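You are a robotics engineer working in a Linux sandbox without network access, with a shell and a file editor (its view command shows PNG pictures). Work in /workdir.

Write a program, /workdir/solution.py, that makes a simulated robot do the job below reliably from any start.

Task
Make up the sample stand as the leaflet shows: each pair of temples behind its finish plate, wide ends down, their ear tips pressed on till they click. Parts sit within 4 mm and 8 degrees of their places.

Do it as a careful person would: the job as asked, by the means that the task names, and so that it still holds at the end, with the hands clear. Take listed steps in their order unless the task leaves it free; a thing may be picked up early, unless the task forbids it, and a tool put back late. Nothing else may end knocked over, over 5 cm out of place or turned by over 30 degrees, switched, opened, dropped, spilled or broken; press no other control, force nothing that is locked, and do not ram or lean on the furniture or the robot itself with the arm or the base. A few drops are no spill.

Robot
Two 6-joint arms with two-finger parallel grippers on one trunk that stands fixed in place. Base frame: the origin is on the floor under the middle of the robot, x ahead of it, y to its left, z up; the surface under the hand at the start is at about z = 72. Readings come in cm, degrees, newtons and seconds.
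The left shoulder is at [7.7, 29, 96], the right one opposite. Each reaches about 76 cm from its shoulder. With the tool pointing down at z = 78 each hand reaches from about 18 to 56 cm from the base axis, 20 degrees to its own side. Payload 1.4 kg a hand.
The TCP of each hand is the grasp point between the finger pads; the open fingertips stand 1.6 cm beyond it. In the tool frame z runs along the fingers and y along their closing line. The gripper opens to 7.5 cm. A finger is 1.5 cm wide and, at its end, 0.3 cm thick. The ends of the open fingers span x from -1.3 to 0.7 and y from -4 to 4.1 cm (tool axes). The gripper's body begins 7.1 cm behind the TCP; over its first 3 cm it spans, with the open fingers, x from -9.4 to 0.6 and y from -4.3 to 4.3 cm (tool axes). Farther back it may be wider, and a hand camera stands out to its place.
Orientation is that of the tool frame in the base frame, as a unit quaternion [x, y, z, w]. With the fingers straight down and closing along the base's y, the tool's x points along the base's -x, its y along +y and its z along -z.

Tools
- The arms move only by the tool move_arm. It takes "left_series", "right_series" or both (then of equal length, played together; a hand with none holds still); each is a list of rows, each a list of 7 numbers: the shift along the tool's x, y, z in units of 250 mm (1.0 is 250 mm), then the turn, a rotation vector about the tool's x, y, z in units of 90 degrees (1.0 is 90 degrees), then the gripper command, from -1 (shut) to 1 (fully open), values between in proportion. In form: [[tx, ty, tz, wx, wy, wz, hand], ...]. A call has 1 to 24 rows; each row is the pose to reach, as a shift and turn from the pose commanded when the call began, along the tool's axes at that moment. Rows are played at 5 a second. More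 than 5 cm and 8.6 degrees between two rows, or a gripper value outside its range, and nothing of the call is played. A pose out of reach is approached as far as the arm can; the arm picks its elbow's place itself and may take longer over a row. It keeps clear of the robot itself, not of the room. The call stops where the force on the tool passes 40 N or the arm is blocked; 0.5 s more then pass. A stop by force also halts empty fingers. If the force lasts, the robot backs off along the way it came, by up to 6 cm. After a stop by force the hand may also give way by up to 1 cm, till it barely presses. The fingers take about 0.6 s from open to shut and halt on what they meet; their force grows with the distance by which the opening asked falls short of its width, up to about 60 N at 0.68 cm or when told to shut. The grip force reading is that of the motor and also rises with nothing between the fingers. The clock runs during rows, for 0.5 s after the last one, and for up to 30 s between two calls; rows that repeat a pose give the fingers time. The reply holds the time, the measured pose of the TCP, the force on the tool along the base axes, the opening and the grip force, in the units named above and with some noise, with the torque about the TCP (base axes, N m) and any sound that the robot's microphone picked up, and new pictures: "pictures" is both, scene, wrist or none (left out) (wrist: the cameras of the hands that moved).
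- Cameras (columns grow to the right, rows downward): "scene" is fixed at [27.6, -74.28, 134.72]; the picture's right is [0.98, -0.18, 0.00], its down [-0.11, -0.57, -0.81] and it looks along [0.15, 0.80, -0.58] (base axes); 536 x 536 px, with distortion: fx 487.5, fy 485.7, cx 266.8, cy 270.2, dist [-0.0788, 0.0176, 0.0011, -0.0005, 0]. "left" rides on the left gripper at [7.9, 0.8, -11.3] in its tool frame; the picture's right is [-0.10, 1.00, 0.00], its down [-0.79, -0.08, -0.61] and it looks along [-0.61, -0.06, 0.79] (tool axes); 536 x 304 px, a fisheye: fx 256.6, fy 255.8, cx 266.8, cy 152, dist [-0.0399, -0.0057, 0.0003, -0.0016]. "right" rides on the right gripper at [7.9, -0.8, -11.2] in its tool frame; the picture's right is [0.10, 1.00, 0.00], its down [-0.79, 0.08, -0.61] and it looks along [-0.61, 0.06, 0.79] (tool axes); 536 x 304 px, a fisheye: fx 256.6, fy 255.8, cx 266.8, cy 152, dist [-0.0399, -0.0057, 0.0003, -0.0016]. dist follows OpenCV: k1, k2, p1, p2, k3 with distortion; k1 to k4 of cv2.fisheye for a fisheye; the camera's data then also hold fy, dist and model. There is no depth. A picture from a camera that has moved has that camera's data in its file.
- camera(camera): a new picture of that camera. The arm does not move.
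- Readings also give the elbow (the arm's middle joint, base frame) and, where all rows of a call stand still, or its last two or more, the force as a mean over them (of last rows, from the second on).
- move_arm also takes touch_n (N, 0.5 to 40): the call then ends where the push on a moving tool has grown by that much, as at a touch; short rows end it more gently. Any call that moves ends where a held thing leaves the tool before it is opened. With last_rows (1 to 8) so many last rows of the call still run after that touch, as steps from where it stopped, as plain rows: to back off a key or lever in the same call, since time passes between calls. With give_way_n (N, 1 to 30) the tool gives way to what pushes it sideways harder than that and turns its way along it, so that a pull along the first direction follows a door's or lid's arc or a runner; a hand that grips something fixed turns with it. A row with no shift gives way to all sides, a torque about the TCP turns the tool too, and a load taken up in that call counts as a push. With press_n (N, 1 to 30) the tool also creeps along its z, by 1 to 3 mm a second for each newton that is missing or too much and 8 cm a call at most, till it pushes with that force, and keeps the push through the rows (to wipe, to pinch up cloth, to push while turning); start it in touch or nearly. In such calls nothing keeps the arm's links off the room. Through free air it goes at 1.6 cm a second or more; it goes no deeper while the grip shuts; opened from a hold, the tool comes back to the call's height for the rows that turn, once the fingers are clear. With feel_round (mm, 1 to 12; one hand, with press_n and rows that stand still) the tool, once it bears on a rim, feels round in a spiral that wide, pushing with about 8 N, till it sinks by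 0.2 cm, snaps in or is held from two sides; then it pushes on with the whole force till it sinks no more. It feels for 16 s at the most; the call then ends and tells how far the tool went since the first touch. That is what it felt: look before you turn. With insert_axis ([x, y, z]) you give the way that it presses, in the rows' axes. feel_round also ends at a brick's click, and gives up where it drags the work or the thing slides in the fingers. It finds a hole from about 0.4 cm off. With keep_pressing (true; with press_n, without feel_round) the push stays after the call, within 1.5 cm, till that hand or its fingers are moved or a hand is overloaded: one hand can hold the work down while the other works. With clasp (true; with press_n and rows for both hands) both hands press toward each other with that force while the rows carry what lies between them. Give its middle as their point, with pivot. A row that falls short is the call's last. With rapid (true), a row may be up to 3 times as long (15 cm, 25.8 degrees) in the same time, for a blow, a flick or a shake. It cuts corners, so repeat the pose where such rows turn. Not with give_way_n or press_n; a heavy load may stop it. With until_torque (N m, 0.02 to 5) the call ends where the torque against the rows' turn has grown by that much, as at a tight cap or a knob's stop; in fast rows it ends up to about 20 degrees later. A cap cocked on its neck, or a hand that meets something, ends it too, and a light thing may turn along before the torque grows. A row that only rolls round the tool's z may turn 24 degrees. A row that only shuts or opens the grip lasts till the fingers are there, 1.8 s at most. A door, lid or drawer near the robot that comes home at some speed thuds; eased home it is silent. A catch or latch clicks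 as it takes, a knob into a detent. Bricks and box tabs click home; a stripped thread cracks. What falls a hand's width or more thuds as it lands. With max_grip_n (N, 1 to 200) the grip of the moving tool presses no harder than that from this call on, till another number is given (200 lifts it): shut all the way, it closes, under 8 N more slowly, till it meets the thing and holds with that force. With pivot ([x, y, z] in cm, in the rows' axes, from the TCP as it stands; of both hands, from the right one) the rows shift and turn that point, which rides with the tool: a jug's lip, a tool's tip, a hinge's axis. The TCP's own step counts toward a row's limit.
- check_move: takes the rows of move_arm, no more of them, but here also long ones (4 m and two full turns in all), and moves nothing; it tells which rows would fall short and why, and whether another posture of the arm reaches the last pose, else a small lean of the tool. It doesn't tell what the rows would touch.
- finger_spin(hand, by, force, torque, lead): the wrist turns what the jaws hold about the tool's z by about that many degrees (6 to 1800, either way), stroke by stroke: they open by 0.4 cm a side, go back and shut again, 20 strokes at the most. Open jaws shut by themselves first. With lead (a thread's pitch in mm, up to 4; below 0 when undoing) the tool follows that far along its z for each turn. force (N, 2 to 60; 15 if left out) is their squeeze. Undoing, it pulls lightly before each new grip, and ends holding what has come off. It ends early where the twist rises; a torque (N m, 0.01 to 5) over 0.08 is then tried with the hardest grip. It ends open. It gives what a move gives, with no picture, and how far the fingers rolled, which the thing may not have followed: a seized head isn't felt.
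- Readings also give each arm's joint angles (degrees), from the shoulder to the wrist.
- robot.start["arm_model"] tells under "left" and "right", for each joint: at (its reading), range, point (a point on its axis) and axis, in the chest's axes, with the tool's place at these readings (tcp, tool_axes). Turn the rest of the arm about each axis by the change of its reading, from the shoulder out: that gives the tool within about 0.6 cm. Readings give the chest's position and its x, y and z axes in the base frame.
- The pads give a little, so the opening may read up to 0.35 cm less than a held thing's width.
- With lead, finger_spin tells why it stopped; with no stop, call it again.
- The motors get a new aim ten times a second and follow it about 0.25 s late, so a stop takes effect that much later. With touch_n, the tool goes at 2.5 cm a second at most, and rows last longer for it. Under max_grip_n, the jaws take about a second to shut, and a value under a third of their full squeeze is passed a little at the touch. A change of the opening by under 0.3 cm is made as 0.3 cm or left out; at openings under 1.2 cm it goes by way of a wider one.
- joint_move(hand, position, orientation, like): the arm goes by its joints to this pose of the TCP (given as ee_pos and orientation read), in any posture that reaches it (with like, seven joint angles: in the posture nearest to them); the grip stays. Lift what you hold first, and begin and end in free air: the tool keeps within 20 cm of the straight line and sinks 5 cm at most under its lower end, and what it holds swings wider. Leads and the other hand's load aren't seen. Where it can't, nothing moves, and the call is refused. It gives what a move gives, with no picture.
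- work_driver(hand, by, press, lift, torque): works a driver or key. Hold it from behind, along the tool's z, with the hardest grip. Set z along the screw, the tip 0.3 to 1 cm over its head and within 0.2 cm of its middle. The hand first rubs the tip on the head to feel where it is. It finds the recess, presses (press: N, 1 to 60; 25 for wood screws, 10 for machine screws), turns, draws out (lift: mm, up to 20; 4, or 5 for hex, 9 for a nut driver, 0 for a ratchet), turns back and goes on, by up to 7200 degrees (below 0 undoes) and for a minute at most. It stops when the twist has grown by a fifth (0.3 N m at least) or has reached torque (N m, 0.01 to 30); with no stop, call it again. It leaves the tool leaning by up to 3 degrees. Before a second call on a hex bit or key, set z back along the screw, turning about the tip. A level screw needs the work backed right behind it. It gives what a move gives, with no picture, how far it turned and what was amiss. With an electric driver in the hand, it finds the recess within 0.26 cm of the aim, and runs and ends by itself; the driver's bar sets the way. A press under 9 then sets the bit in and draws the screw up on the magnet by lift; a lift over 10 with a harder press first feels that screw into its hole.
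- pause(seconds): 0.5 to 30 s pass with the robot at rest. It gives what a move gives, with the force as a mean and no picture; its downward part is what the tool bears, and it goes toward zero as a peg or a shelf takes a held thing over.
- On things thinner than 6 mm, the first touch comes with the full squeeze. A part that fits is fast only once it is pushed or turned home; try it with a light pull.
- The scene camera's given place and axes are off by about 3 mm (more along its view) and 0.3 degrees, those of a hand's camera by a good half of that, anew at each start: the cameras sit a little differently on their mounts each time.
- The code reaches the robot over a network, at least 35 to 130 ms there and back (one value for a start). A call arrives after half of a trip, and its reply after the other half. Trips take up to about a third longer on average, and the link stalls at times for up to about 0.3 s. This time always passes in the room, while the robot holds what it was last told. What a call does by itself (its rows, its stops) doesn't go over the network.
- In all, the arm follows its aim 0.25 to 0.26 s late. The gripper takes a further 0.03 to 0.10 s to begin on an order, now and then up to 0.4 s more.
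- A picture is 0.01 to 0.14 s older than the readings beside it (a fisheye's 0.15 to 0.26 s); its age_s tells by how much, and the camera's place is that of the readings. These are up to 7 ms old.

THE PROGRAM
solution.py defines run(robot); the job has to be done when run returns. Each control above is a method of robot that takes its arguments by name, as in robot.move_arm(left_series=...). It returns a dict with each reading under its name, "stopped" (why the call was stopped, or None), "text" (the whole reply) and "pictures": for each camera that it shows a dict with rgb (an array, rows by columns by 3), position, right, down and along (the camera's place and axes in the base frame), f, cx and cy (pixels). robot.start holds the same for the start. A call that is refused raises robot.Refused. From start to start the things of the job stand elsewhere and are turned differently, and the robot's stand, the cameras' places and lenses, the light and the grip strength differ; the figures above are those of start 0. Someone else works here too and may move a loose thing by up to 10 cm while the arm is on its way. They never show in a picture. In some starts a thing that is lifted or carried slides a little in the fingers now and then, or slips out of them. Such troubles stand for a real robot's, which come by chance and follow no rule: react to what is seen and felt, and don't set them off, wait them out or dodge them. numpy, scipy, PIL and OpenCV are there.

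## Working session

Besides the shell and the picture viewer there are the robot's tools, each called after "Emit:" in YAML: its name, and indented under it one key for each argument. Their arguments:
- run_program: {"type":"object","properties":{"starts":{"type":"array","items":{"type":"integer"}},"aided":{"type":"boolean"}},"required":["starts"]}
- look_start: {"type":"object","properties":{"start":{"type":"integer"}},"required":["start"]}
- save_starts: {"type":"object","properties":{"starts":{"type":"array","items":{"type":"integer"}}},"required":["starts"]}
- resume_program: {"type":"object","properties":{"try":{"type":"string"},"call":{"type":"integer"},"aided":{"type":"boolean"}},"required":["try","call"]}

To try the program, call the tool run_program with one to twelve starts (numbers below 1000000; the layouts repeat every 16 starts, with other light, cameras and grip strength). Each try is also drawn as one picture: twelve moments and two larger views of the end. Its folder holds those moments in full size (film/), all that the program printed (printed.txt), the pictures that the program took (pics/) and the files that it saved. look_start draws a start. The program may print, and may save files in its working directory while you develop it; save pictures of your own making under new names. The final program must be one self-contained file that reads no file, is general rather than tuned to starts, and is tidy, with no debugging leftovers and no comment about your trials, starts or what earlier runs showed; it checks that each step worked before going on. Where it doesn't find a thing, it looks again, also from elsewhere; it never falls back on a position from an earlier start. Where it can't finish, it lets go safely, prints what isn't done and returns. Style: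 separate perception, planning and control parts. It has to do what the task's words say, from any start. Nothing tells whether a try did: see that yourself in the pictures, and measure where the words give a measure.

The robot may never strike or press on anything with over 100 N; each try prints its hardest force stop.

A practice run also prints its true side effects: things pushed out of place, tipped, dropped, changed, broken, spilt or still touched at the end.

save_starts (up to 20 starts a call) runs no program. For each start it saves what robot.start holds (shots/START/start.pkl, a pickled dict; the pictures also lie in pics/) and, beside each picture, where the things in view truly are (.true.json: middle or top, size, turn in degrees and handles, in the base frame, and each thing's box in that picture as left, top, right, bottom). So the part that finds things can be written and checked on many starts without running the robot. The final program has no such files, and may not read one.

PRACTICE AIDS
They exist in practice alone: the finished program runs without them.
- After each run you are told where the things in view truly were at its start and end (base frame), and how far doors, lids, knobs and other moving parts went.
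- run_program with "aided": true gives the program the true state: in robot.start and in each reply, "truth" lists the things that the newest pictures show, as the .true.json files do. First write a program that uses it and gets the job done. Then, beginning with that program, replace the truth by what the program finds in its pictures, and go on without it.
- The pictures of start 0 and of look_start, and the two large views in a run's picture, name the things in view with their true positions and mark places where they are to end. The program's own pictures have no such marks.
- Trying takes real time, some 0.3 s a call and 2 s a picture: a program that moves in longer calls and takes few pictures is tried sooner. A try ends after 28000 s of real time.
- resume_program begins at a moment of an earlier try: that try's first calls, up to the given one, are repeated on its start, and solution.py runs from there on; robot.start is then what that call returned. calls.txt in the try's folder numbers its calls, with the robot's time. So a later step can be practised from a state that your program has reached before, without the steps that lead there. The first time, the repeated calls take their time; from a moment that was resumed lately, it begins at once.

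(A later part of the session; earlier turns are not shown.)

```bash
cd /workdir && cat src/50_hand.py
```

```text
# ======================================================================================
# Control: what a hand can do
# ======================================================================================

HOVER = 0.45
PRESSES = (14, 18, 22)
WIGGLE = [(1.2 * np.cos(k), 1.2 * np.sin(k), -min(2 + k / 2, 5, 12 - k / 2), 0, 0, 0.15 * np.sin(1.7 * k)) for k in range(22)]
SLIDE = np.array([0.15, 0.03, 0.15, 0.5, 3, 1])
UPRIGHT = 1.2


class Hand:
    """An arm with its gripper and camera, steered by what the cameras see."""

    def __init__(self, robot, world, side):
        self.robot, self.world, self.side = robot, world, side
        self.arm, self.tool = Arm(robot, world, side), world.tools[side]
        self.other = self.load = self.grasp = None
        self.vantages = []  # from where it has watched the other hand's present load

    def picture(self):
        """A picture taken with the arm at rest."""
        eye = (forward(self.side, self.arm.joints) @ CAMERA_MOUNT[self.side])[:3, 3]
        for _ in range(4):
            data = self.robot.camera(camera=self.side)["pictures"][self.side]
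            drift, eye = np.linalg.norm(data["position"] - eye), np.array(data["position"])
            if drift < 0.075:
                break
            self.robot.pause(seconds=0.5)
        return self.world.receive(self.side, data)

    def look(self, *subjects):
        """Improves the belief with a new picture. Gives the support for the first subject, if that is in view."""
        try:
            return self.world.track(self.picture(), subjects).get(subjects[0])
        except Gone:
            self.world.belief.doubt(self.tool, [0.5] * 6)
            return self.world.track(self.picture(), subjects, (30, 10, 3)).get(subjects[0])

    def expect(self, part, *others):
        support = self.look(part, *others)
        if support and support.count >= 15 and support.mean < 0.1:
            raise Trouble(f"the {part} is not to be seen where it should be")

    def joints_to(self, place):
        joints = self.world.joints_to(self.side, place)
        if joint_room(joints) < 0.5:
            raise Trouble(f"the {self.side} hand does not reach that far")
        return joints

    def way_to(self, joints):
        room, opening = Room(self.world, self.side), self.tool.opening
        alone = Room(self.world, self.side, alone=True).clearance(joints, opening, self.load)
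        if room.clearance(joints, opening, self.load) < min(alone, 2.4) - 0.01:
            return None
        return route(room, self.arm.joints, joints, opening, self.load)

    def travel(self, joints):
        """Goes to joint angles through free air; the other hand makes room if it has to."""
        way = self.way_to(joints)
        if not way and not self.other.load:
            self.other.arm.follow(self.other.way_to(PARK[self.other.side]) or [[self.other.arm.joints]])
            way = self.way_to(joints)
        if not way:
            raise Trouble(f"the {self.side} hand has no free way")
        self.arm.follow(way)

    def line(self, place, speed=1.2):
        way = line_to(self.world, self.side, self.tool.world, place)
        if not way:
            raise Trouble(f"the {self.side} hand does not reach that far")
        self.arm.follow([way], speed)

    def motions(self, joints, point):
        """How a degree at each joint shifts a point of the tool and turns the tool."""
        joints = joints + self.tool.offsets
        return jacobian(self.side, joints, apply(forward(self.side, joints), point))

    def settle(self, place, point, flat, up, tries=4):
        """Brings the tool to a pose, so that a point of it is within the given distances of its own."""
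        joints = self.joints_to(place)
        self.arm.home_in(joints, self.motions(joints, point) / np.array([[flat, flat, up, 2, 2, 2.5]]).T, tries)

    def back_off(self, height):
        """Rises straight up, as far as that is free and within reach."""
        room, opening = Room(self.world, self.side), self.tool.opening
        room.floor = TABLE
        least = min(room.clearance(self.arm.joints, opening), 0.5) - 0.2
        for rise in np.arange(height, 0, -1):
            way = line_to(self.world, self.side, self.tool.world, raised(self.tool.world, rise))
            if way and joint_room(way[-1]) > 3 and all(room.clearance(joints, opening) > least for joints in way):
                return self.arm.follow([way], 1.5)

    def approach(self, part, grasp):
        """Comes over a part with the fingers ready for it."""
        self.arm.set_opening(grasp.opening)
        self.travel(self.joints_to(raised(part.world @ grasp.tool, grasp.depth + 1.2)))
        neighbours = self.world.expect_changes_at(part.seat)
        self.expect(part, *neighbours)
        self.settle(raised(part.world @ grasp.tool, grasp.depth + 0.9), PAD, 0.15, 0.5)
        self.expect(part, *neighbours)

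    def grip(self, part, grasp):
        """Brings the fingers around a part and shuts them."""
        self.line(part.world @ grasp.tool)
        for _ in range(4):
            self.expect(part)
            miss = np.abs(apply(inverse(part.world), apply(self.tool.world, PAD)) - apply(grasp.tool, PAD))
            if (miss < (0.15, 0.15, 0.22)).all():
                break
            self.settle(part.world @ grasp.tool, PAD, 0.08, 0.15)
        self.arm.set_opening(0)
        if not self.grips(grasp):
            self.arm.set_opening(grasp.opening)
            raise Trouble(f"the fingers missed the {part}")
        self.load, self.grasp = part, grasp
        self.world.take_into(part, self.tool)

    def pick(self, part, grasp):
        """Takes a part out of its seat."""
        seat = part.seat
        self.approach(part, grasp)
        self.grip(part, grasp)
        self.other.vantages.clear()
        self.line(raised(self.tool.world, seat.depth + 2.1), 1)
        self.world.loosen(seat.fixture)
        self.allow_for_slide(1)
        self.expect(part)

    def grips(self, grasp):
        return max(grasp.span - 0.4, 0.04) < self.tool.opening < grasp.span + 0.3

    def check_grip(self):
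        if not self.grips(self.grasp):
            part, self.load = self.load, None
            part.local, part.parent, part.lost = part.world, None, True
            raise Trouble(f"the {part} has left the fingers")

    def allow_for_slide(self, share):
        self.check_grip()
        self.world.belief.doubt_about(self.load, self.tool.world @ pose(PAD), share * SLIDE)

    def watch(self, points, subjects, rival, row):
        """Goes where its camera sees points from another side than a rival eye. Tells whether it got there."""
        joints = vantage(Room(self.world, self.side), points, subjects, rival, row, self.vantages)
        if joints is None:
            return False
        if self.arm.opening < 7.5:
            self.arm.set_opening(7.5)
        way = self.way_to(joints)
        if way:
            self.arm.follow(way)
            self.vantages.append(self.world.cameras[self.side].world[:3, 3])
        return bool(way)

    def let_go(self, seat):
        self.arm.set_opening(self.grasp.opening)
        self.world.settle_into(self.load, seat)
        self.load = None
        self.world.loosen(seat.fixture)

    def leave(self, part):
        """Rises from a part that it has let go, and makes sure that this stays."""
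        self.line(raised(self.tool.world, self.grasp.depth + 1.2))
        self.expect(part, *[frame for frame in part.lineage()[1:] if isinstance(frame, Part)])

    def slide_stand(self, grip, path):
        """Takes the empty stand by its upper tier and slides it through poses."""
        stand = self.world.stand
        self.arm.set_opening(7.5)
        self.travel(self.joints_to(raised(stand.world @ grip, 4)))
        self.look(stand)
        self.line(raised(stand.world @ grip, 1.5))
        self.look(stand)
        self.line(stand.world @ grip, 0.7)
        self.settle(stand.world @ grip, PAD, 0.3, 0.15)
        try:
            self.arm.set_opening(0)
            if abs(self.tool.opening - 2 * ROW) > 0.5:
                raise Trouble("the fingers missed the stand")
            self.arm.follow([[self.joints_to(place @ grip) for place in path[1:]]], 1.5)
        finally:
            self.arm.set_opening(7.5)
            stand.found = stand.known = False
        self.back_off(16)


class Fitting:
    """Puts a held part into a seat, watched by both hands' cameras."""

    def __init__(self, hand, seat, facing):
        self.hand, self.seat, self.facing = hand, seat, facing
        self.world, self.arm, self.part = hand.world, hand.arm, hand.load
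        self.temple = seat.frame if isinstance(seat.frame, Part) else None
        self.neighbours, self.watched = [], False

    def above(self, height, offset=(0, 0)):
        """The tool's pose with the part's foot at a height over the mouth."""
        return self.seat.world @ pose((*offset, self.seat.depth + height)) @ self.facing @ inverse(self.part.local)

    @property
    def foot(self):
        """Where the part's foot is, from the middle of the mouth."""
        return apply(inverse(self.seat.world), self.part.world[:3, 3]) - self.seat.depth * Z

    def call_watcher(self):
        """Has the other hand come and watch the seat."""
        seat, hand = self.seat, self.hand
        heights = np.linspace(-2.5, 3, 8) if self.temple else np.linspace(0.2, 3, 6)
        points = apply(seat.world, np.outer(seat.depth + heights, Z))
        rival = self.world.cameras[hand.side].world[:3, 3]
        self.watched = hand.other.watch(points, [self.part, self.temple], rival, seat.world[:3, 0])

    def look(self, slide=0.1):
        """Looks with both cameras; the part may have slid by a share of what it can, and a temple may have given way."""
        if self.temple:
            self.world.belief.doubt(self.temple, (0, 0, 0, 0.4, 0.3, 0))
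        if self.hand.load:
            self.hand.allow_for_slide(slide)
        self.hand.expect(self.part, *self.neighbours)
        if self.watched:
            self.hand.other.look(self.part, *self.neighbours)

    def run(self):
        hand = self.hand
        hand.travel(hand.joints_to(self.above(2)))
        self.call_watcher()
        self.neighbours = self.world.expect_changes_at(self.seat)
        self.look(1)
        for scatter in (0, 0.04, 0.1):
            hand.line(self.above(HOVER + 0.4))
            self.look()
            self.hover(self.world.belief.random.normal(0, scatter, 2))
            if self.dip():
                break
            if self.foot[2] < -0.6:
                raise Trouble(f"the {self.part} went past its place")
            hand.line(raised(hand.tool.world, 0.8 - self.foot[2]))
        else:
            raise Trouble(f"the {self.part} did not go in")
        if self.temple:
            self.press_on()
            self.leave_upright()
        else:
            self.push_home()
            hand.let_go(self.seat)
        hand.leave(self.part)

    def hover(self, offset):
        """Comes to rest over the mouth, so that lowering the shoulder alone leads into it."""
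        for attempt in range(6):
            goal = self.hand.joints_to(self.above(-0.05, offset))
            motions = self.hand.motions(goal, self.part.local[:3, 3])
            goal[1] += HOVER / motions[2, 1]
            motions[:2] -= np.outer(motions[:2, 1] / motions[2, 1], motions[2])
            scale = motions / np.array([[0.06, 0.06, 0.3] + [1.5 if self.part.kind is PLATE else 2.5] * 3]).T
            if np.linalg.norm(scale @ (goal - self.arm.joints)) < 1.35 + 0.15 * attempt:
                return
            self.arm.home_in(goal, scale)
            self.look()

    def dip(self):
        """Lowers the shoulder, and wiggles a plate that stays on the rim. Tells whether the foot went into the mouth."""
        rate = self.hand.motions(self.arm.joints, self.part.local[:3, 3])[2, 1]
        for beyond in (0.75, 1.0, 1.2):
            self.arm.follow([[self.arm.joints - np.eye(6)[1] * (self.foot[2] + beyond) / rate]])
            if self.foot[2] < -0.55:
                break
        if self.part.kind is PLATE and self.foot[2] > -0.45:
            self.arm.press(self.part.world[:3, 3], WIGGLE)
        self.look()
        if self.foot[2] < -0.35:
            return np.linalg.norm(self.foot[:2]) < 0.3
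        if not self.temple:
            self.world.rest_on(self.part, self.seat)
        return False

    def push_home(self):
        for beyond in (0.1, 0.6, 1.0):
            self.hand.line(self.above(-self.seat.depth - beyond), 0.7)
            self.look()
            if self.foot[2] < min(0.3 + 0.3 * beyond - self.seat.depth, -0.5):
                return
        raise Trouble(f"the {self.part} does not go home")

    def upright(self, rise):
        """The tool's pose with the held ear tip at a height over its place on an upright temple."""
        return raised(self.temple.seat.world @ self.seat.local @ self.facing @ inverse(self.part.local), rise)

    def press_on(self):
        """Brings the temple upright by the held ear tip, and presses that on till it clicks."""
        hand, temple, tip = self.hand, self.temple, self.part
        self.arm.sounds.clear()
        hand.line(self.above(-1.3), 0.6)
        self.look()
        if np.linalg.norm(self.foot[:2]) > 0.27:
            raise Trouble(f"the {tip} missed its temple")
        hand.line(self.upright(0.5), 0.5)
        hand.settle(self.upright(0.4), tip.local[:3, 3], 0.1, 0.3, 3)
        hand.line(self.upright(-1.1), 0.5)
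        if (hand.tool.world - self.upright(0))[2, 3] < -0.5:
            raise Trouble(f"the {tip} went past its temple")
        for force in PRESSES:
            if "snap" not in "".join(self.arm.sounds):
                self.arm.press(temple.world[:3, 3], np.outer((0.3, 0.6, 1, 1, 1, 0.6, 0.2), (0, 0, -force, 0, 0, 0)))
        if "snap" not in "".join(self.arm.sounds):
            raise Trouble(f"the {tip} did not click")

    def leave_upright(self):
        """Lets go of a pressed-on ear tip with its temple upright; from a slant that would lean over in its slot."""
        hand, tip = self.hand, self.part
        for attempt in range(3):
            if attempt:
                hand.grip(tip, hand.grasp)
            try:
                self.centre_tip()
            finally:
                hand.let_go(self.seat)
            self.world.stand_in(self.temple, self.temple.seat)
            self.look()
            if lean_of(self.temple) < UPRIGHT:
                return

    def centre_tip(self):
        """Moves the held ear tip right over its temple's foot."""
        tip, slot = self.part, self.temple.seat
        middle = apply(tip.local, tip.kind.length / 2 * Z)
        for _ in range(4):
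            self.hand.settle(self.upright(0.05), middle, 0.05, 0.2)
            self.world.stand_in(self.temple, slot)
            self.look()
            if (np.abs(apply(inverse(slot.world) @ self.hand.tool.world, middle)[:2]) < (0.15, 0.07)).all():
                return
```

```bash
cd /workdir && cat src/60_job.py src/40_control.py dev/dbg.py dev/mode.py
```

```text
# ======================================================================================
# The job
# ======================================================================================

STEPS = [(TEMPLE, FINISHES[:2]), (TEMPLE, FINISHES[2:]), (TIP, FINISHES[:2]), (TIP, FINISHES[2:]), (PLATE, FINISHES)]
# Points of the table to look at in turn, each with the hand of its side.
OVERVIEWS = [(50, 8), (50, -6), (46, 28), (46, -22), (62, 2), (60, -22), (34, -18), (58, 30), (36, 22), (62, -4), (40, 2)]
ATTEMPTS = 9


class Job:
    def __init__(self, robot):
        self.robot, self.world = robot, World()
        self.hands = {side: Hand(robot, self.world, side) for side in SIDES}
        for side, hand in self.hands.items():
            hand.other = self.hands[OTHER[side]]
        self.calibrated = set()
        self.seen_by = {fixture: set() for fixture in self.world.fixtures}
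        self.random = np.random.default_rng(0)

    @property
    def linked(self):
        """Whether both hands have seen the same thing, so that each knows where the other's finds lie."""
        return any(len(self.seen_by[fixture]) == 2 for fixture in self.world.fixtures[:-1])

    @property
    def laden(self):
        return next((hand for hand in self.hands.values() if hand.load), None)

    def view(self, side, target, distance, swing=0):
        """A picture of a point from above; None if the hand can't get there."""
        hand = self.hands[side]
        joints = viewpoint(Room(self.world, side, alone=True), target, distance, swing)
        if joints is None:
            return None
        if not hand.load and hand.arm.opening < 7.5:
            hand.arm.set_opening(7.5)
        hand.travel(joints)
        picture = hand.picture()
        if side not in self.calibrated:
            self.world.calibrate_mount(picture)
            self.calibrated.add(side)
        if self.linked:
            self.world.track(picture, widths=(22, 8, 3))
        return picture

    def survey(self):
        """Finds the stand, the racks and the leaflet, from ever other places."""
        world = self.world
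        for lap, (x, y) in itertools.product(range(3), OVERVIEWS):
            if self.linked and all(fixture.found for fixture in world.fixtures[:-1 if lap else None]):
                return
            side, linked = "left" if y > 0 else "right", self.linked
            aside = self.random.uniform(-4, 4, 2) * lap
            picture = self.view(side, np.r_[aside + (x, y), TABLE], 40 - 2 * lap, self.random.uniform(-15, 15) * lap)
            for fixture in world.fixtures if picture else ():
                if not (fixture.found and linked) and locate(world, picture, fixture):
                    self.seen_by[fixture].add(side)
        raise Trouble("not found: " + ", ".join(str(fixture) for fixture in world.fixtures if not fixture.found))

    def inspect(self, rack):
        """Looks at a rack from close by, till its parts' colours are clear."""
        side = min(SIDES, key=lambda side: np.linalg.norm(shoulder(side) - rack.world[:3, 3]))
        for farther, swing in itertools.product((0, 5), (0, 25, -25)):
            picture = self.view(side, rack.world[:3, 3] + 3 * Z, 20 + 0.8 * rack.kind.length + farther, swing)
            if picture and name_colours(self.world, picture, rack):
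                return
        rack.found = False
        raise Trouble(f"the parts in the {rack} can't be made out")

    def get_bearings(self):
        world = self.world
        self.survey()
        for rack in world.racks.values():
            if not rack.known:
                self.inspect(rack)
                rack.known = True
        if not world.stand.known:
            for side in SIDES:
                self.view(side, world.stand.world[:3, 3] + 3 * Z, 25)
            world.stand.known = True

    def recover(self):
        """Gets both hands clear after a step that failed, and drops what may have been learnt wrongly."""
        world = self.world
        lost = not all(fixture.found for fixture in world.fixtures[:-1])
        for hand in self.hands.values():
            hand.back_off(12 if lost else 4)
            hand.arm.anchor()
            world.belief.doubt(hand.tool, [0.4] * 6)
            if hand.load:
                hand.load.local = inverse(hand.grasp.tool)
                world.belief.forget(hand.load, [0.06] * 3 + [0.7] * 3)
        for part in world.parts:
            if part.seat:
                world.stand_in(part, part.seat)

    def persist(self, action):
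        """Does something, and tries again from clear of the work where it fails."""
        for attempt in range(ATTEMPTS):
            try:
                if attempt:
                    self.recover()
                self.get_bearings()
                return action(attempt)
            except (Trouble, self.robot.Refused) as trouble:
                print("Trying again:", trouble)
                for fixture in getattr(trouble, "fixtures", ()):
                    fixture.found = False
        raise Trouble("too many attempts failed")

    def face_stand(self, attempt):
        """Turns the empty stand on the spot, if its front could not be reached later on."""
        for _ in range(3):
            way = not plates_reachable(self.world) and stand_turn(self.world)
            if not way:
                return
            self.hands[way[0]].slide_stand(*way[1:])
            self.get_bearings()

    def put_down(self, hand, seat):
        """Puts a held part into its seat, or on its way there; with no seat, into any free one."""
        way = destination(self.world, hand.load, hand.grasp, seat)
        if not way:
            raise Trouble(f"the {hand.load} can't be put down as it is held")
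        Fitting(hand, *way).run()

    def fill(self, seat, attempt):
        """Brings the right part into a seat. A part that keeps failing to go in is gripped anew."""
        world = self.world
        if self.laden and attempt % 4 == 3:
            self.put_down(self.laden, None)
        for _ in range(4):
            hand = self.laden
            if not hand and world.part_in(seat):
                return
            if not hand:
                picks = picks_for(world, seat)
                if not picks:
                    raise Trouble(f"no {seat.colour} {seat.kind.name} can be brought to its place")
                _, part, grasp = min(picks, key=lambda pick: pick[0] + 0.5 * attempt * self.random.random())
                hand = self.hands[grasp.side]
                hand.pick(part, grasp)
            self.put_down(hand, seat)
        raise Trouble(f"the {seat.colour} {seat.kind.name} does not get to its place")

    def seats_for(self, kind, finishes):
        """The seats of one step, those farthest from the rack first."""
        world = self.world
        if kind is TIP:
            seats = [tip_seat(world.part_in(seat)) for seat in self.seats_for(TEMPLE, finishes)]
        else:
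            seats = [seat for seat in world.seats if seat.kind is kind and seat.colour in finishes]
        return sorted(seats, key=lambda seat: -np.linalg.norm((seat.world - world.racks[kind].world)[:2, 3]))

    def make_up(self):
        for hand in self.hands.values():
            hand.arm.anchor()
        self.persist(self.face_stand)
        for kind, finishes in STEPS:
            for seat in self.seats_for(kind, finishes):
                self.persist(functools.partial(self.fill, seat))

    def withdraw(self):
        for hand in self.hands.values():
            hand.back_off(4)
            hand.travel(PARK[hand.side])


def run(robot):
    job = Job(robot)
    try:
        job.make_up()
    except Trouble as trouble:
        print("Giving up:", trouble)
    job.withdraw()
# ======================================================================================
# Control
# ======================================================================================

# Friction makes a moving joint trail its aim, and weight makes it sag. A joint stays put under a
# short pulse of its aim up to a threshold (first row: downward in angle), and follows a share of the rest.
LAG = np.array([0.38, 0.2, 0.39, 0.68, 0.75, 0.63])
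LAG_PER_LEVER = np.array([0, 0.027, 0.015, 0.02, 0, 0])
SAG = np.array([0, 0.05, 0.05, 0, 0, 0])
PULSE_THRESHOLD = np.array([[1.45, 1.8, 1.85, 1.9, 0.75, 1.25], [1.45, 1.35, 1.3, 1.4, 0.9, 1.3]])  # in lags
PULSE_SHARE = np.array([0.27, 0.65, 0.8, 0.65, 0.27, 0.37])
SMALLEST_STEP = np.array([0.1, 0.3, 0.15, 0.15, 0.05, 0.08])
LARGEST_PULSE = np.array([0.4, 0.9, 0.8, 0.8, 0.45, 0.5])
STEP_SCATTER = np.array([0.13, 0.22, 0.14, 0.14, 0.05, 0.09])
STIFFNESS = np.radians([80, 80, 80, 10, 10, 10])  # N m for each degree


class Arm:
    """Moves one arm in joint angles, making up for its friction."""

    def __init__(self, robot, world, side):
        self.robot, self.world, self.side = robot, world, side
        self.tool = world.tools[side]
        self.threshold = PULSE_THRESHOLD.copy()
        self.opening = 7.5
        self.sounds = []
        self.take_in(robot.start)
        self.aim = self.tool.joints

    @property
    def joints(self):
        return self.tool.joints

    def take_in(self, reply):
        side = self.side
        self.sounds.append(str(reply.get("heard", "")))
        read = pose(reply[side + "_ee_pos"], Rotation.from_quat(reply[side + "_orientation"]).as_matrix())
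        joints = np.delete(reply[side + "_joint angles"], 2)
        tool = forward(side, joints)
        gap = np.r_[read[:3, 3] - tool[:3, 3], turn_of(read @ inverse(tool))]
        weights = np.array([60] * 3 + [12] * 3)
        model = np.vstack([weights[:, None] * jacobian(side, joints, tool[:3, 3]), 20 * np.eye(6)])
        self.world.read_joints(side, joints + np.linalg.lstsq(model, np.r_[weights * gap, np.zeros(6)], rcond=None)[0])
        self.tool.opening = max(reply[side + "_grip_width"], 0)

    def lag(self, joints):
        """How far each joint trails its aim; friction grows with the weight that a joint bears."""
        levers = np.degrees(jacobian(self.side, joints, forward(self.side, joints)[:3, 3])[2])
        return LAG + LAG_PER_LEVER * np.abs(levers)

    def anchor(self):
        """Commands the pose that the arm has, so that its aim is known."""
        self.aim = np.clip(self.joints, JOINT_RANGE[:, 0] + 1, JOINT_RANGE[:, 1] - 1)
        place = forward(self.side, self.aim)
        self.take_in(self.robot.joint_move(hand=self.side, position=place[:3, 3].tolist(),
                                           orientation=Rotation.from_matrix(place[:3, :3]).as_quat().tolist()))

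    def play(self, aims):
        """Sends rows of joint aims, putting in more where they lie too far apart."""
        rows, last, swing = [], self.aim, self.joints[0]
        for aim in np.clip(aims, JOINT_RANGE[:, 0] - (0, 0, 5, 0, 0, 0), JOINT_RANGE[:, 1]):
            move = inverse(forward(self.side, last)) @ forward(self.side, aim)
            count = int(max(np.linalg.norm(move[:3, 3]) / 4.7, np.linalg.norm(turn_of(move)) / 8.2)) + 1
            rows += list(np.linspace(last, aim, count + 1)[1:])
            last = aim
        batches = np.array_split(rows, int(np.ceil(len(rows) / 24)))
        for batch in batches:
            back = inverse(forward(self.side, self.aim))
            moves = [back @ forward(self.side, aim) for aim in batch]
            series = [np.r_[move[:3, 3] / 25, turn_of(move) / 90, self.opening / 3.75 - 1].tolist() for move in moves]
            reply = self.robot.move_arm(**{self.side + "_series": series})
            self.take_in(reply)
            self.aim = batch[-1]
            if reply["stopped"] or "out of reach" in reply["text"]:
                self.aim = self.joints
                raise Trouble(reply["stopped"] or f"the {self.side} arm fell short")
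        if np.abs(np.array(rows)[:, 0] - swing).max() < LAG[0] / 2:
            self.tool.correct(np.r_[swing - self.joints[0], np.zeros(5)])  # the first motor only moved within its backlash

    def follow(self, legs, speed=3.8):
        """Moves along legs of joint way points, speed cm a row at most, and comes to rest at the end of each."""
        path = [self.joints]
        for leg in legs:
            path += list(paced(self.side, np.array([path[-1], *leg]), speed))
        aims, resting, way = [], path[0].copy(), np.zeros(6)
        for joints in path[1:]:
            lag = self.lag(joints)
            moved = np.abs(joints - resting) > 0.2 * lag
            way = np.where(moved, np.sign(joints - resting), way)
            resting = np.where(moved, joints, resting)
            aims.append(joints + way * lag - SAG)
        self.play(aims + [aims[-1]] * 2 + [path[-1] - SAG])

    def step(self, change):
        """A small move: held aims for the joints that go far, pulses for the others."""
        start, way, lag = self.joints, np.sign(change), self.lag(self.joints)
        far = np.abs(change) > LARGEST_PULSE
        index = (way > 0).astype(int), np.arange(6)
        held = change + way * lag
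        pulse = way * lag * self.threshold[index] + change / PULSE_SHARE
        rows = [0 * change, np.where(far, held, pulse)] + [np.where(far, held, change)] * (3 if far.any() else 0) + [change]
        self.play(start - SAG + rows)
        missed = way * (change - (self.joints - start))
        self.threshold[index] += np.where(far, 0, np.clip(0.4 * missed / PULSE_SHARE, -0.2, 0.2) / lag)
        self.threshold = np.clip(self.threshold, 0.7 * PULSE_THRESHOLD, 1.35 * PULSE_THRESHOLD)

    def home_in(self, goal, scale, tries=6):
        """Steps until scale @ (goal - joints) is under 1 in size. Gives that size."""
        for attempt in range(tries + 1):
            gap = scale @ (goal - self.joints)
            if np.linalg.norm(gap) < 1 or attempt == tries:
                break
            change = best_step(scale, gap)
            if not change.any():
                break
            self.step(change)
        return np.linalg.norm(gap)

    def rest(self, rows=2):
        self.play([self.joints - SAG] * rows)

    def set_opening(self, opening):
        self.opening = opening
        self.rest(6 if opening == 0 else 3)

    def press(self, point, loads):
        """Pushes at a point with one load after another: force (N), then torque (N m)."""
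        start, lag = self.joints, self.lag(self.joints)
        levers = jacobian(self.side, start + self.tool.offsets, apply(inverse(self.tool.parent.world), point))
        levers[:3] = np.degrees(levers[:3]) / 100
        wind_ups = np.asarray(loads) @ levers / STIFFNESS
        with contextlib.suppress(Trouble):  # a long wind-up ends the call as a blocked arm
            self.play(start - SAG + wind_ups + np.clip(2 * wind_ups, -lag, lag))
        self.rest()


def paced(side, points, speed):
    """Rows of joint angles through way points. They start and stop gently, so that the arm does not swing."""
    places = [forward(side, q) for q in points]
    moves = [inverse(a) @ b for a, b in zip(places, places[1:])]
    lengths = [max(np.linalg.norm(move[:3, 3]), np.linalg.norm(turn_of(move)) / 1.9, np.abs(change).max() / 2.5) + 1e-6
               for move, change in zip(moves, np.diff(points, axis=0))]
    along = np.r_[0, np.cumsum(lengths)]
    pace = np.convolve(np.ones(int(np.ceil(along[-1] / speed))), (0.7, 1, 1, 0.7))
    stations = np.cumsum(pace) / pace.sum() * along[-1]
    return np.column_stack([np.interp(stations, along, angles) for angles in points.T])


def best_step(scale, gap):
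    """The joint step that is expected to leave the least of a scaled gap; few joints scatter less."""
    best, least = np.zeros(6), gap @ gap
    for chosen in itertools.product((False, True), repeat=6):
        chosen = np.array(chosen)
        columns = scale[:, chosen]
        change = np.zeros(6)
        change[chosen] = np.linalg.solve(columns.T @ columns + 0.05 * np.eye(chosen.sum()), columns.T @ gap)
        change = np.sign(change) * np.maximum(np.abs(change), SMALLEST_STEP)
        scatter = chosen * (0.6 * STEP_SCATTER + 0.1 * np.minimum(np.abs(change), 1))
        cost = ((gap - scale @ change) ** 2).sum() + ((scale * scatter) ** 2).sum()
        if cost < least:
            best, least = change, cost
    return best

import pickle,time,os,traceback
np.set_printoptions(precision=2,suppress=True,linewidth=200)
REPLAY=globals().get('REPLAY')
import builtins
DEV=None
def print(*a,**k):
    if a and str(a[0]).startswith(('Giving','Not done')): builtins.print(*a)
    builtins.print(*a,file=DEV,flush=True)
def read_log(path):
    out=[]
    with open(path,'rb') as f:
        while True:
            try: out.append(pickle.load(f))
            except EOFError: return out
class Rec:
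    def __init__(s,robot):
        s.f=open(REPLAY[0],'rb') if REPLAY else None;s.out=open('log.pkl','wb')
        s._r=robot;s.start=pickle.load(s.f)['r'] if s.f else robot.start;s.Refused=robot.Refused;s.n=0;s.last=s.start;s.clock=0
        pickle.dump(dict(r=s.start,call='start',kw={}),s.out)
    def __getattr__(s,name):
        def f(**kw):
            s.n+=1
            if s.f and s.n<=REPLAY[1]:
                e=pickle.load(s.f)
                while e['call']=='event': e=pickle.load(s.f)
                assert e['call']==name,(s.n,name,e['call']);r=e['r']
                if name=='move_arm':
                    k=list(kw)[0]
                    if k not in e['kw'] or np.shape(kw[k])!=np.shape(e['kw'][k]) or np.abs(np.array(kw[k])-e['kw'][k]).max()>.02: print('REPLAY DIFFERS',s.n)
                if s.n==REPLAY[1]: print('LIVE')
            else: r=getattr(s._r,name)(**kw)
            pickle.dump(dict(call=name,kw=kw,r=r),s.out);s.out.flush();s.last=r;s.clock=r.get('clock',s.clock)
            if r.get('heard'): print('   heard',r['heard'],'call',s.n)
            return r
        return f
def overlay(W,pic,frames,z=2):
    im=cv2.resize(pic.rgb,None,fx=z,fy=z,interpolation=cv2.INTER_CUBIC);cam=W.cameras[pic.name];scr=W.screens(pic.name)
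    for f in frames:
        v=W.belief.visible_edges(pic,cam,f,scr)
        if not len(v['kind']): continue
        sh,w=edge_candidates(pic,v['pixels'],v['normals'],v['half'],v['kind'],f.colour,np.full(len(v['kind']),2.5));s=(w*np.exp(-.5*(sh/.8)**2)).max(1)
        for p,w,k in zip(v['pixels'],s,v['kind']): cv2.circle(im,tuple(((p+.5)*z*16-8).astype(int)),26 if k==END else 11,(0,255,0) if w>.2 else (255,0,255),-1,cv2.LINE_AA,4)
    return im[::-1,::-1] if pic.fisheye else im
def true_of(r,part,W):
    c=apply(part.world,[0,0,part.kind.length/2]);T=[t for t in r.get('truth',[]) if part.colour in t['name'] and part.kind.name in t['name']]
    if not T: return ''
    S=[t for t in r['truth'] if t['name']=='sample stand']
    if S: c=c+np.array(S[0]['centre'])-W.stand.world[:3,3]-1.9*Z
    t=min(T,key=lambda t:np.linalg.norm(c-t['centre']))
    return 'T-e %s tilt %s(%.0f) z %s'%((10*(np.array(t['centre'])-c)@W.stand.world[:3,:3]).round(1),t['tilt'],np.degrees(np.arccos(min(1,part.world[2,2]))),t['foot_top_z'][0])
REC=None
def wrap(cls,name,before=None,after=None):
    old=getattr(cls,name) if cls else globals()[name]
    def new(*a,**k):
        if before: before(*a,**k)
        r=old(*a,**k)
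        if after: after(r,*a,**k)
        return r
    setattr(cls,name,new) if cls else globals().__setitem__(name,new)
def say(*a): print('[%d %.0fs]'%(REC.n,REC.clock),*a)
_track=World.track;_fit=World.fit
def fit(W,pic,frames,*a,**k):
    W.last=(list(frames),_fit(W,pic,frames,*a,**k));return W.last[1]
def track(W,pic,subjects=(),widths=(22,5)):
    T0=W.tools[pic.name].world
    try: return _track(W,pic,subjects,widths)
    finally:
        fr,sup=W.last;s=subjects[0] if subjects else None
        print('  %d %s'%(REC.n,pic.name[0]),' '.join('%s %d,%d/%d'%(f.name[:3],100*sup[f].mean,100*sup[f].weakest,sup[f].count) for f in W.fixtures if f in sup),'| mv',(10*(W.tools[pic.name].world-T0)[:3,3]).round(1),
              ' '.join('%d/%d'%(100*sup[f].mean,sup[f].count) if f in sup else '-' for f in subjects[:3]),true_of(REC.last,s,W) if s else '')
        cv2.imwrite('o%04d.jpg'%REC.n,overlay(W,pic,fr)[...,::-1],[cv2.IMWRITE_JPEG_QUALITY,88])
World.fit=fit;World.track=track
wrap(None,'locate',after=lambda r,W,pic,f:say('locate',pic.name,f,r,np.r_[f.world[:2,3],heading(f.world)] if r else ''))
wrap(None,'colour_agreement',after=lambda r,W,pic,f:None)
wrap(Job,'inspect',after=lambda r,J,f:say('inspected',f,np.r_[f.world[:2,3],heading(f.world)],' '.join(p.colour for p in J.world.contents(f))))
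wrap(Hand,'pick',lambda h,p,g:say('PICK',p,g),lambda r,h,p,g:say('picked w %.2f'%h.tool.opening,'off',p.local[:3,3]-inverse(g.tool)[:3,3],turn_of(p.local@g.tool)))
wrap(Fitting,'run',lambda f:say('PLACE',f.part,f.seat.fixture,f.seat.local[:3,3],f.seat.colour),lambda r,f:say('placed',turn_of((f.seat.frame if f.onto_temple else f.part).local),'cpu %.0f'%time.process_time()))
wrap(Fitting,'hover',after=lambda r,f,o:print('   hover',o,'gap',f.gap,'foot',f.foot))
wrap(Fitting,'dip',after=lambda r,f:print('   dip',r,'foot',f.foot))
wrap(Fitting,'push_home',after=lambda r,f:print('   home foot',f.foot))
wrap(Hand,'watch_from',after=lambda r,h,s:r or say('NO VANTAGE'))
wrap(Arm,'press',lambda a,p,F:say('press',F))
DEPTH=[0]
def event(cls,name):
    old=getattr(cls,name) if cls else globals()[name]
    def enc(x):
        if isinstance(x,Frame): return ('F',x.index.start//6)
        if isinstance(x,Seat): return ('S',x.kind.name,x.frame.index.start//6,x.local[:3,3],x.depth,x.colour)
        if isinstance(x,(Picture,dict)): return ('P',)
        if isinstance(x,World): return ('W',)
        if isinstance(x,Belief): return ('B',)
        if isinstance(x,(tuple,list)): return ('L',[enc(y) for y in x])
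        return ('V',x)
    def new(*a,**k):
        if not DEPTH[0] and WORLD:
            W=WORLD[0];pickle.dump(dict(call='event',cls=cls and cls.__name__,name=name,a=[enc(x) for x in a],k=k,n=REC.n,known=[f.known for f in W.fixtures],
                arms={h:(t.joints,t.opening) for h,t in W.tools.items()}),REC.out)
        DEPTH[0]+=1
        try: return old(*a,**k)
        finally: DEPTH[0]-=1
    setattr(cls,name,new) if cls else globals().__setitem__(name,new)
WORLD=[]
wrap(Job,'__init__',after=lambda r,J,robot:WORLD.append(J.world))
for n in ('receive','track','calibrate_mount','loosen','take_into','settle_into','rest_on','stand_in'): event(World,n)
for n in ('doubt','doubt_about','reparent','forget'): event(Belief,n)
for n in ('locate','name_colours'): event(None,n)
_pr=plates_reachable
def plates_reachable(W):
    DEPTH[0]+=1
    r=_pr(W);DEPTH[0]-=1;say('plates reachable',r,round(heading(W.stand.world)));return r
wrap(Hand,'slide_stand',lambda h,g,p:say('SLIDE STAND',h.side,g[:3,3],heading(p[0]),heading(p[-1])))
#MODE
_run=run
def run(robot):
    global REC,DEV
    DEV=open('dev.txt','w');REC=Rec(robot)
    try: _run(REC)
    except Exception: traceback.print_exc(file=__import__('sys').stdout);raise
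    finally: say('END cpu %.0f'%time.process_time())
ATTEMPTS=5
def make_up(self):
    for hand in self.hands.values(): hand.arm.anchor()
    self.persist(self.face_stand);fails=0
    for kind, finishes in STEPS:
        for seat in self.seats_for(kind, finishes):
            try: self.persist(functools.partial(self.fill, seat))
            except Trouble as t:
                print('Not done:',seat.colour,seat.kind.name,t);fails+=1
                if fails>1 or kind is TEMPLE or any(h.load for h in self.hands.values()): raise
Job.make_up=make_up
wrap(Hand,'check_grip',lambda h:h.grips(h.grasp) or say('DROP',h.load,h.tool.opening,[t for t in REC.last.get('truth',[]) if t['tilt']>10]))
wrap(Fitting,'hover',after=lambda r,f,o:print('   q',f.arm.joints.round()))
```

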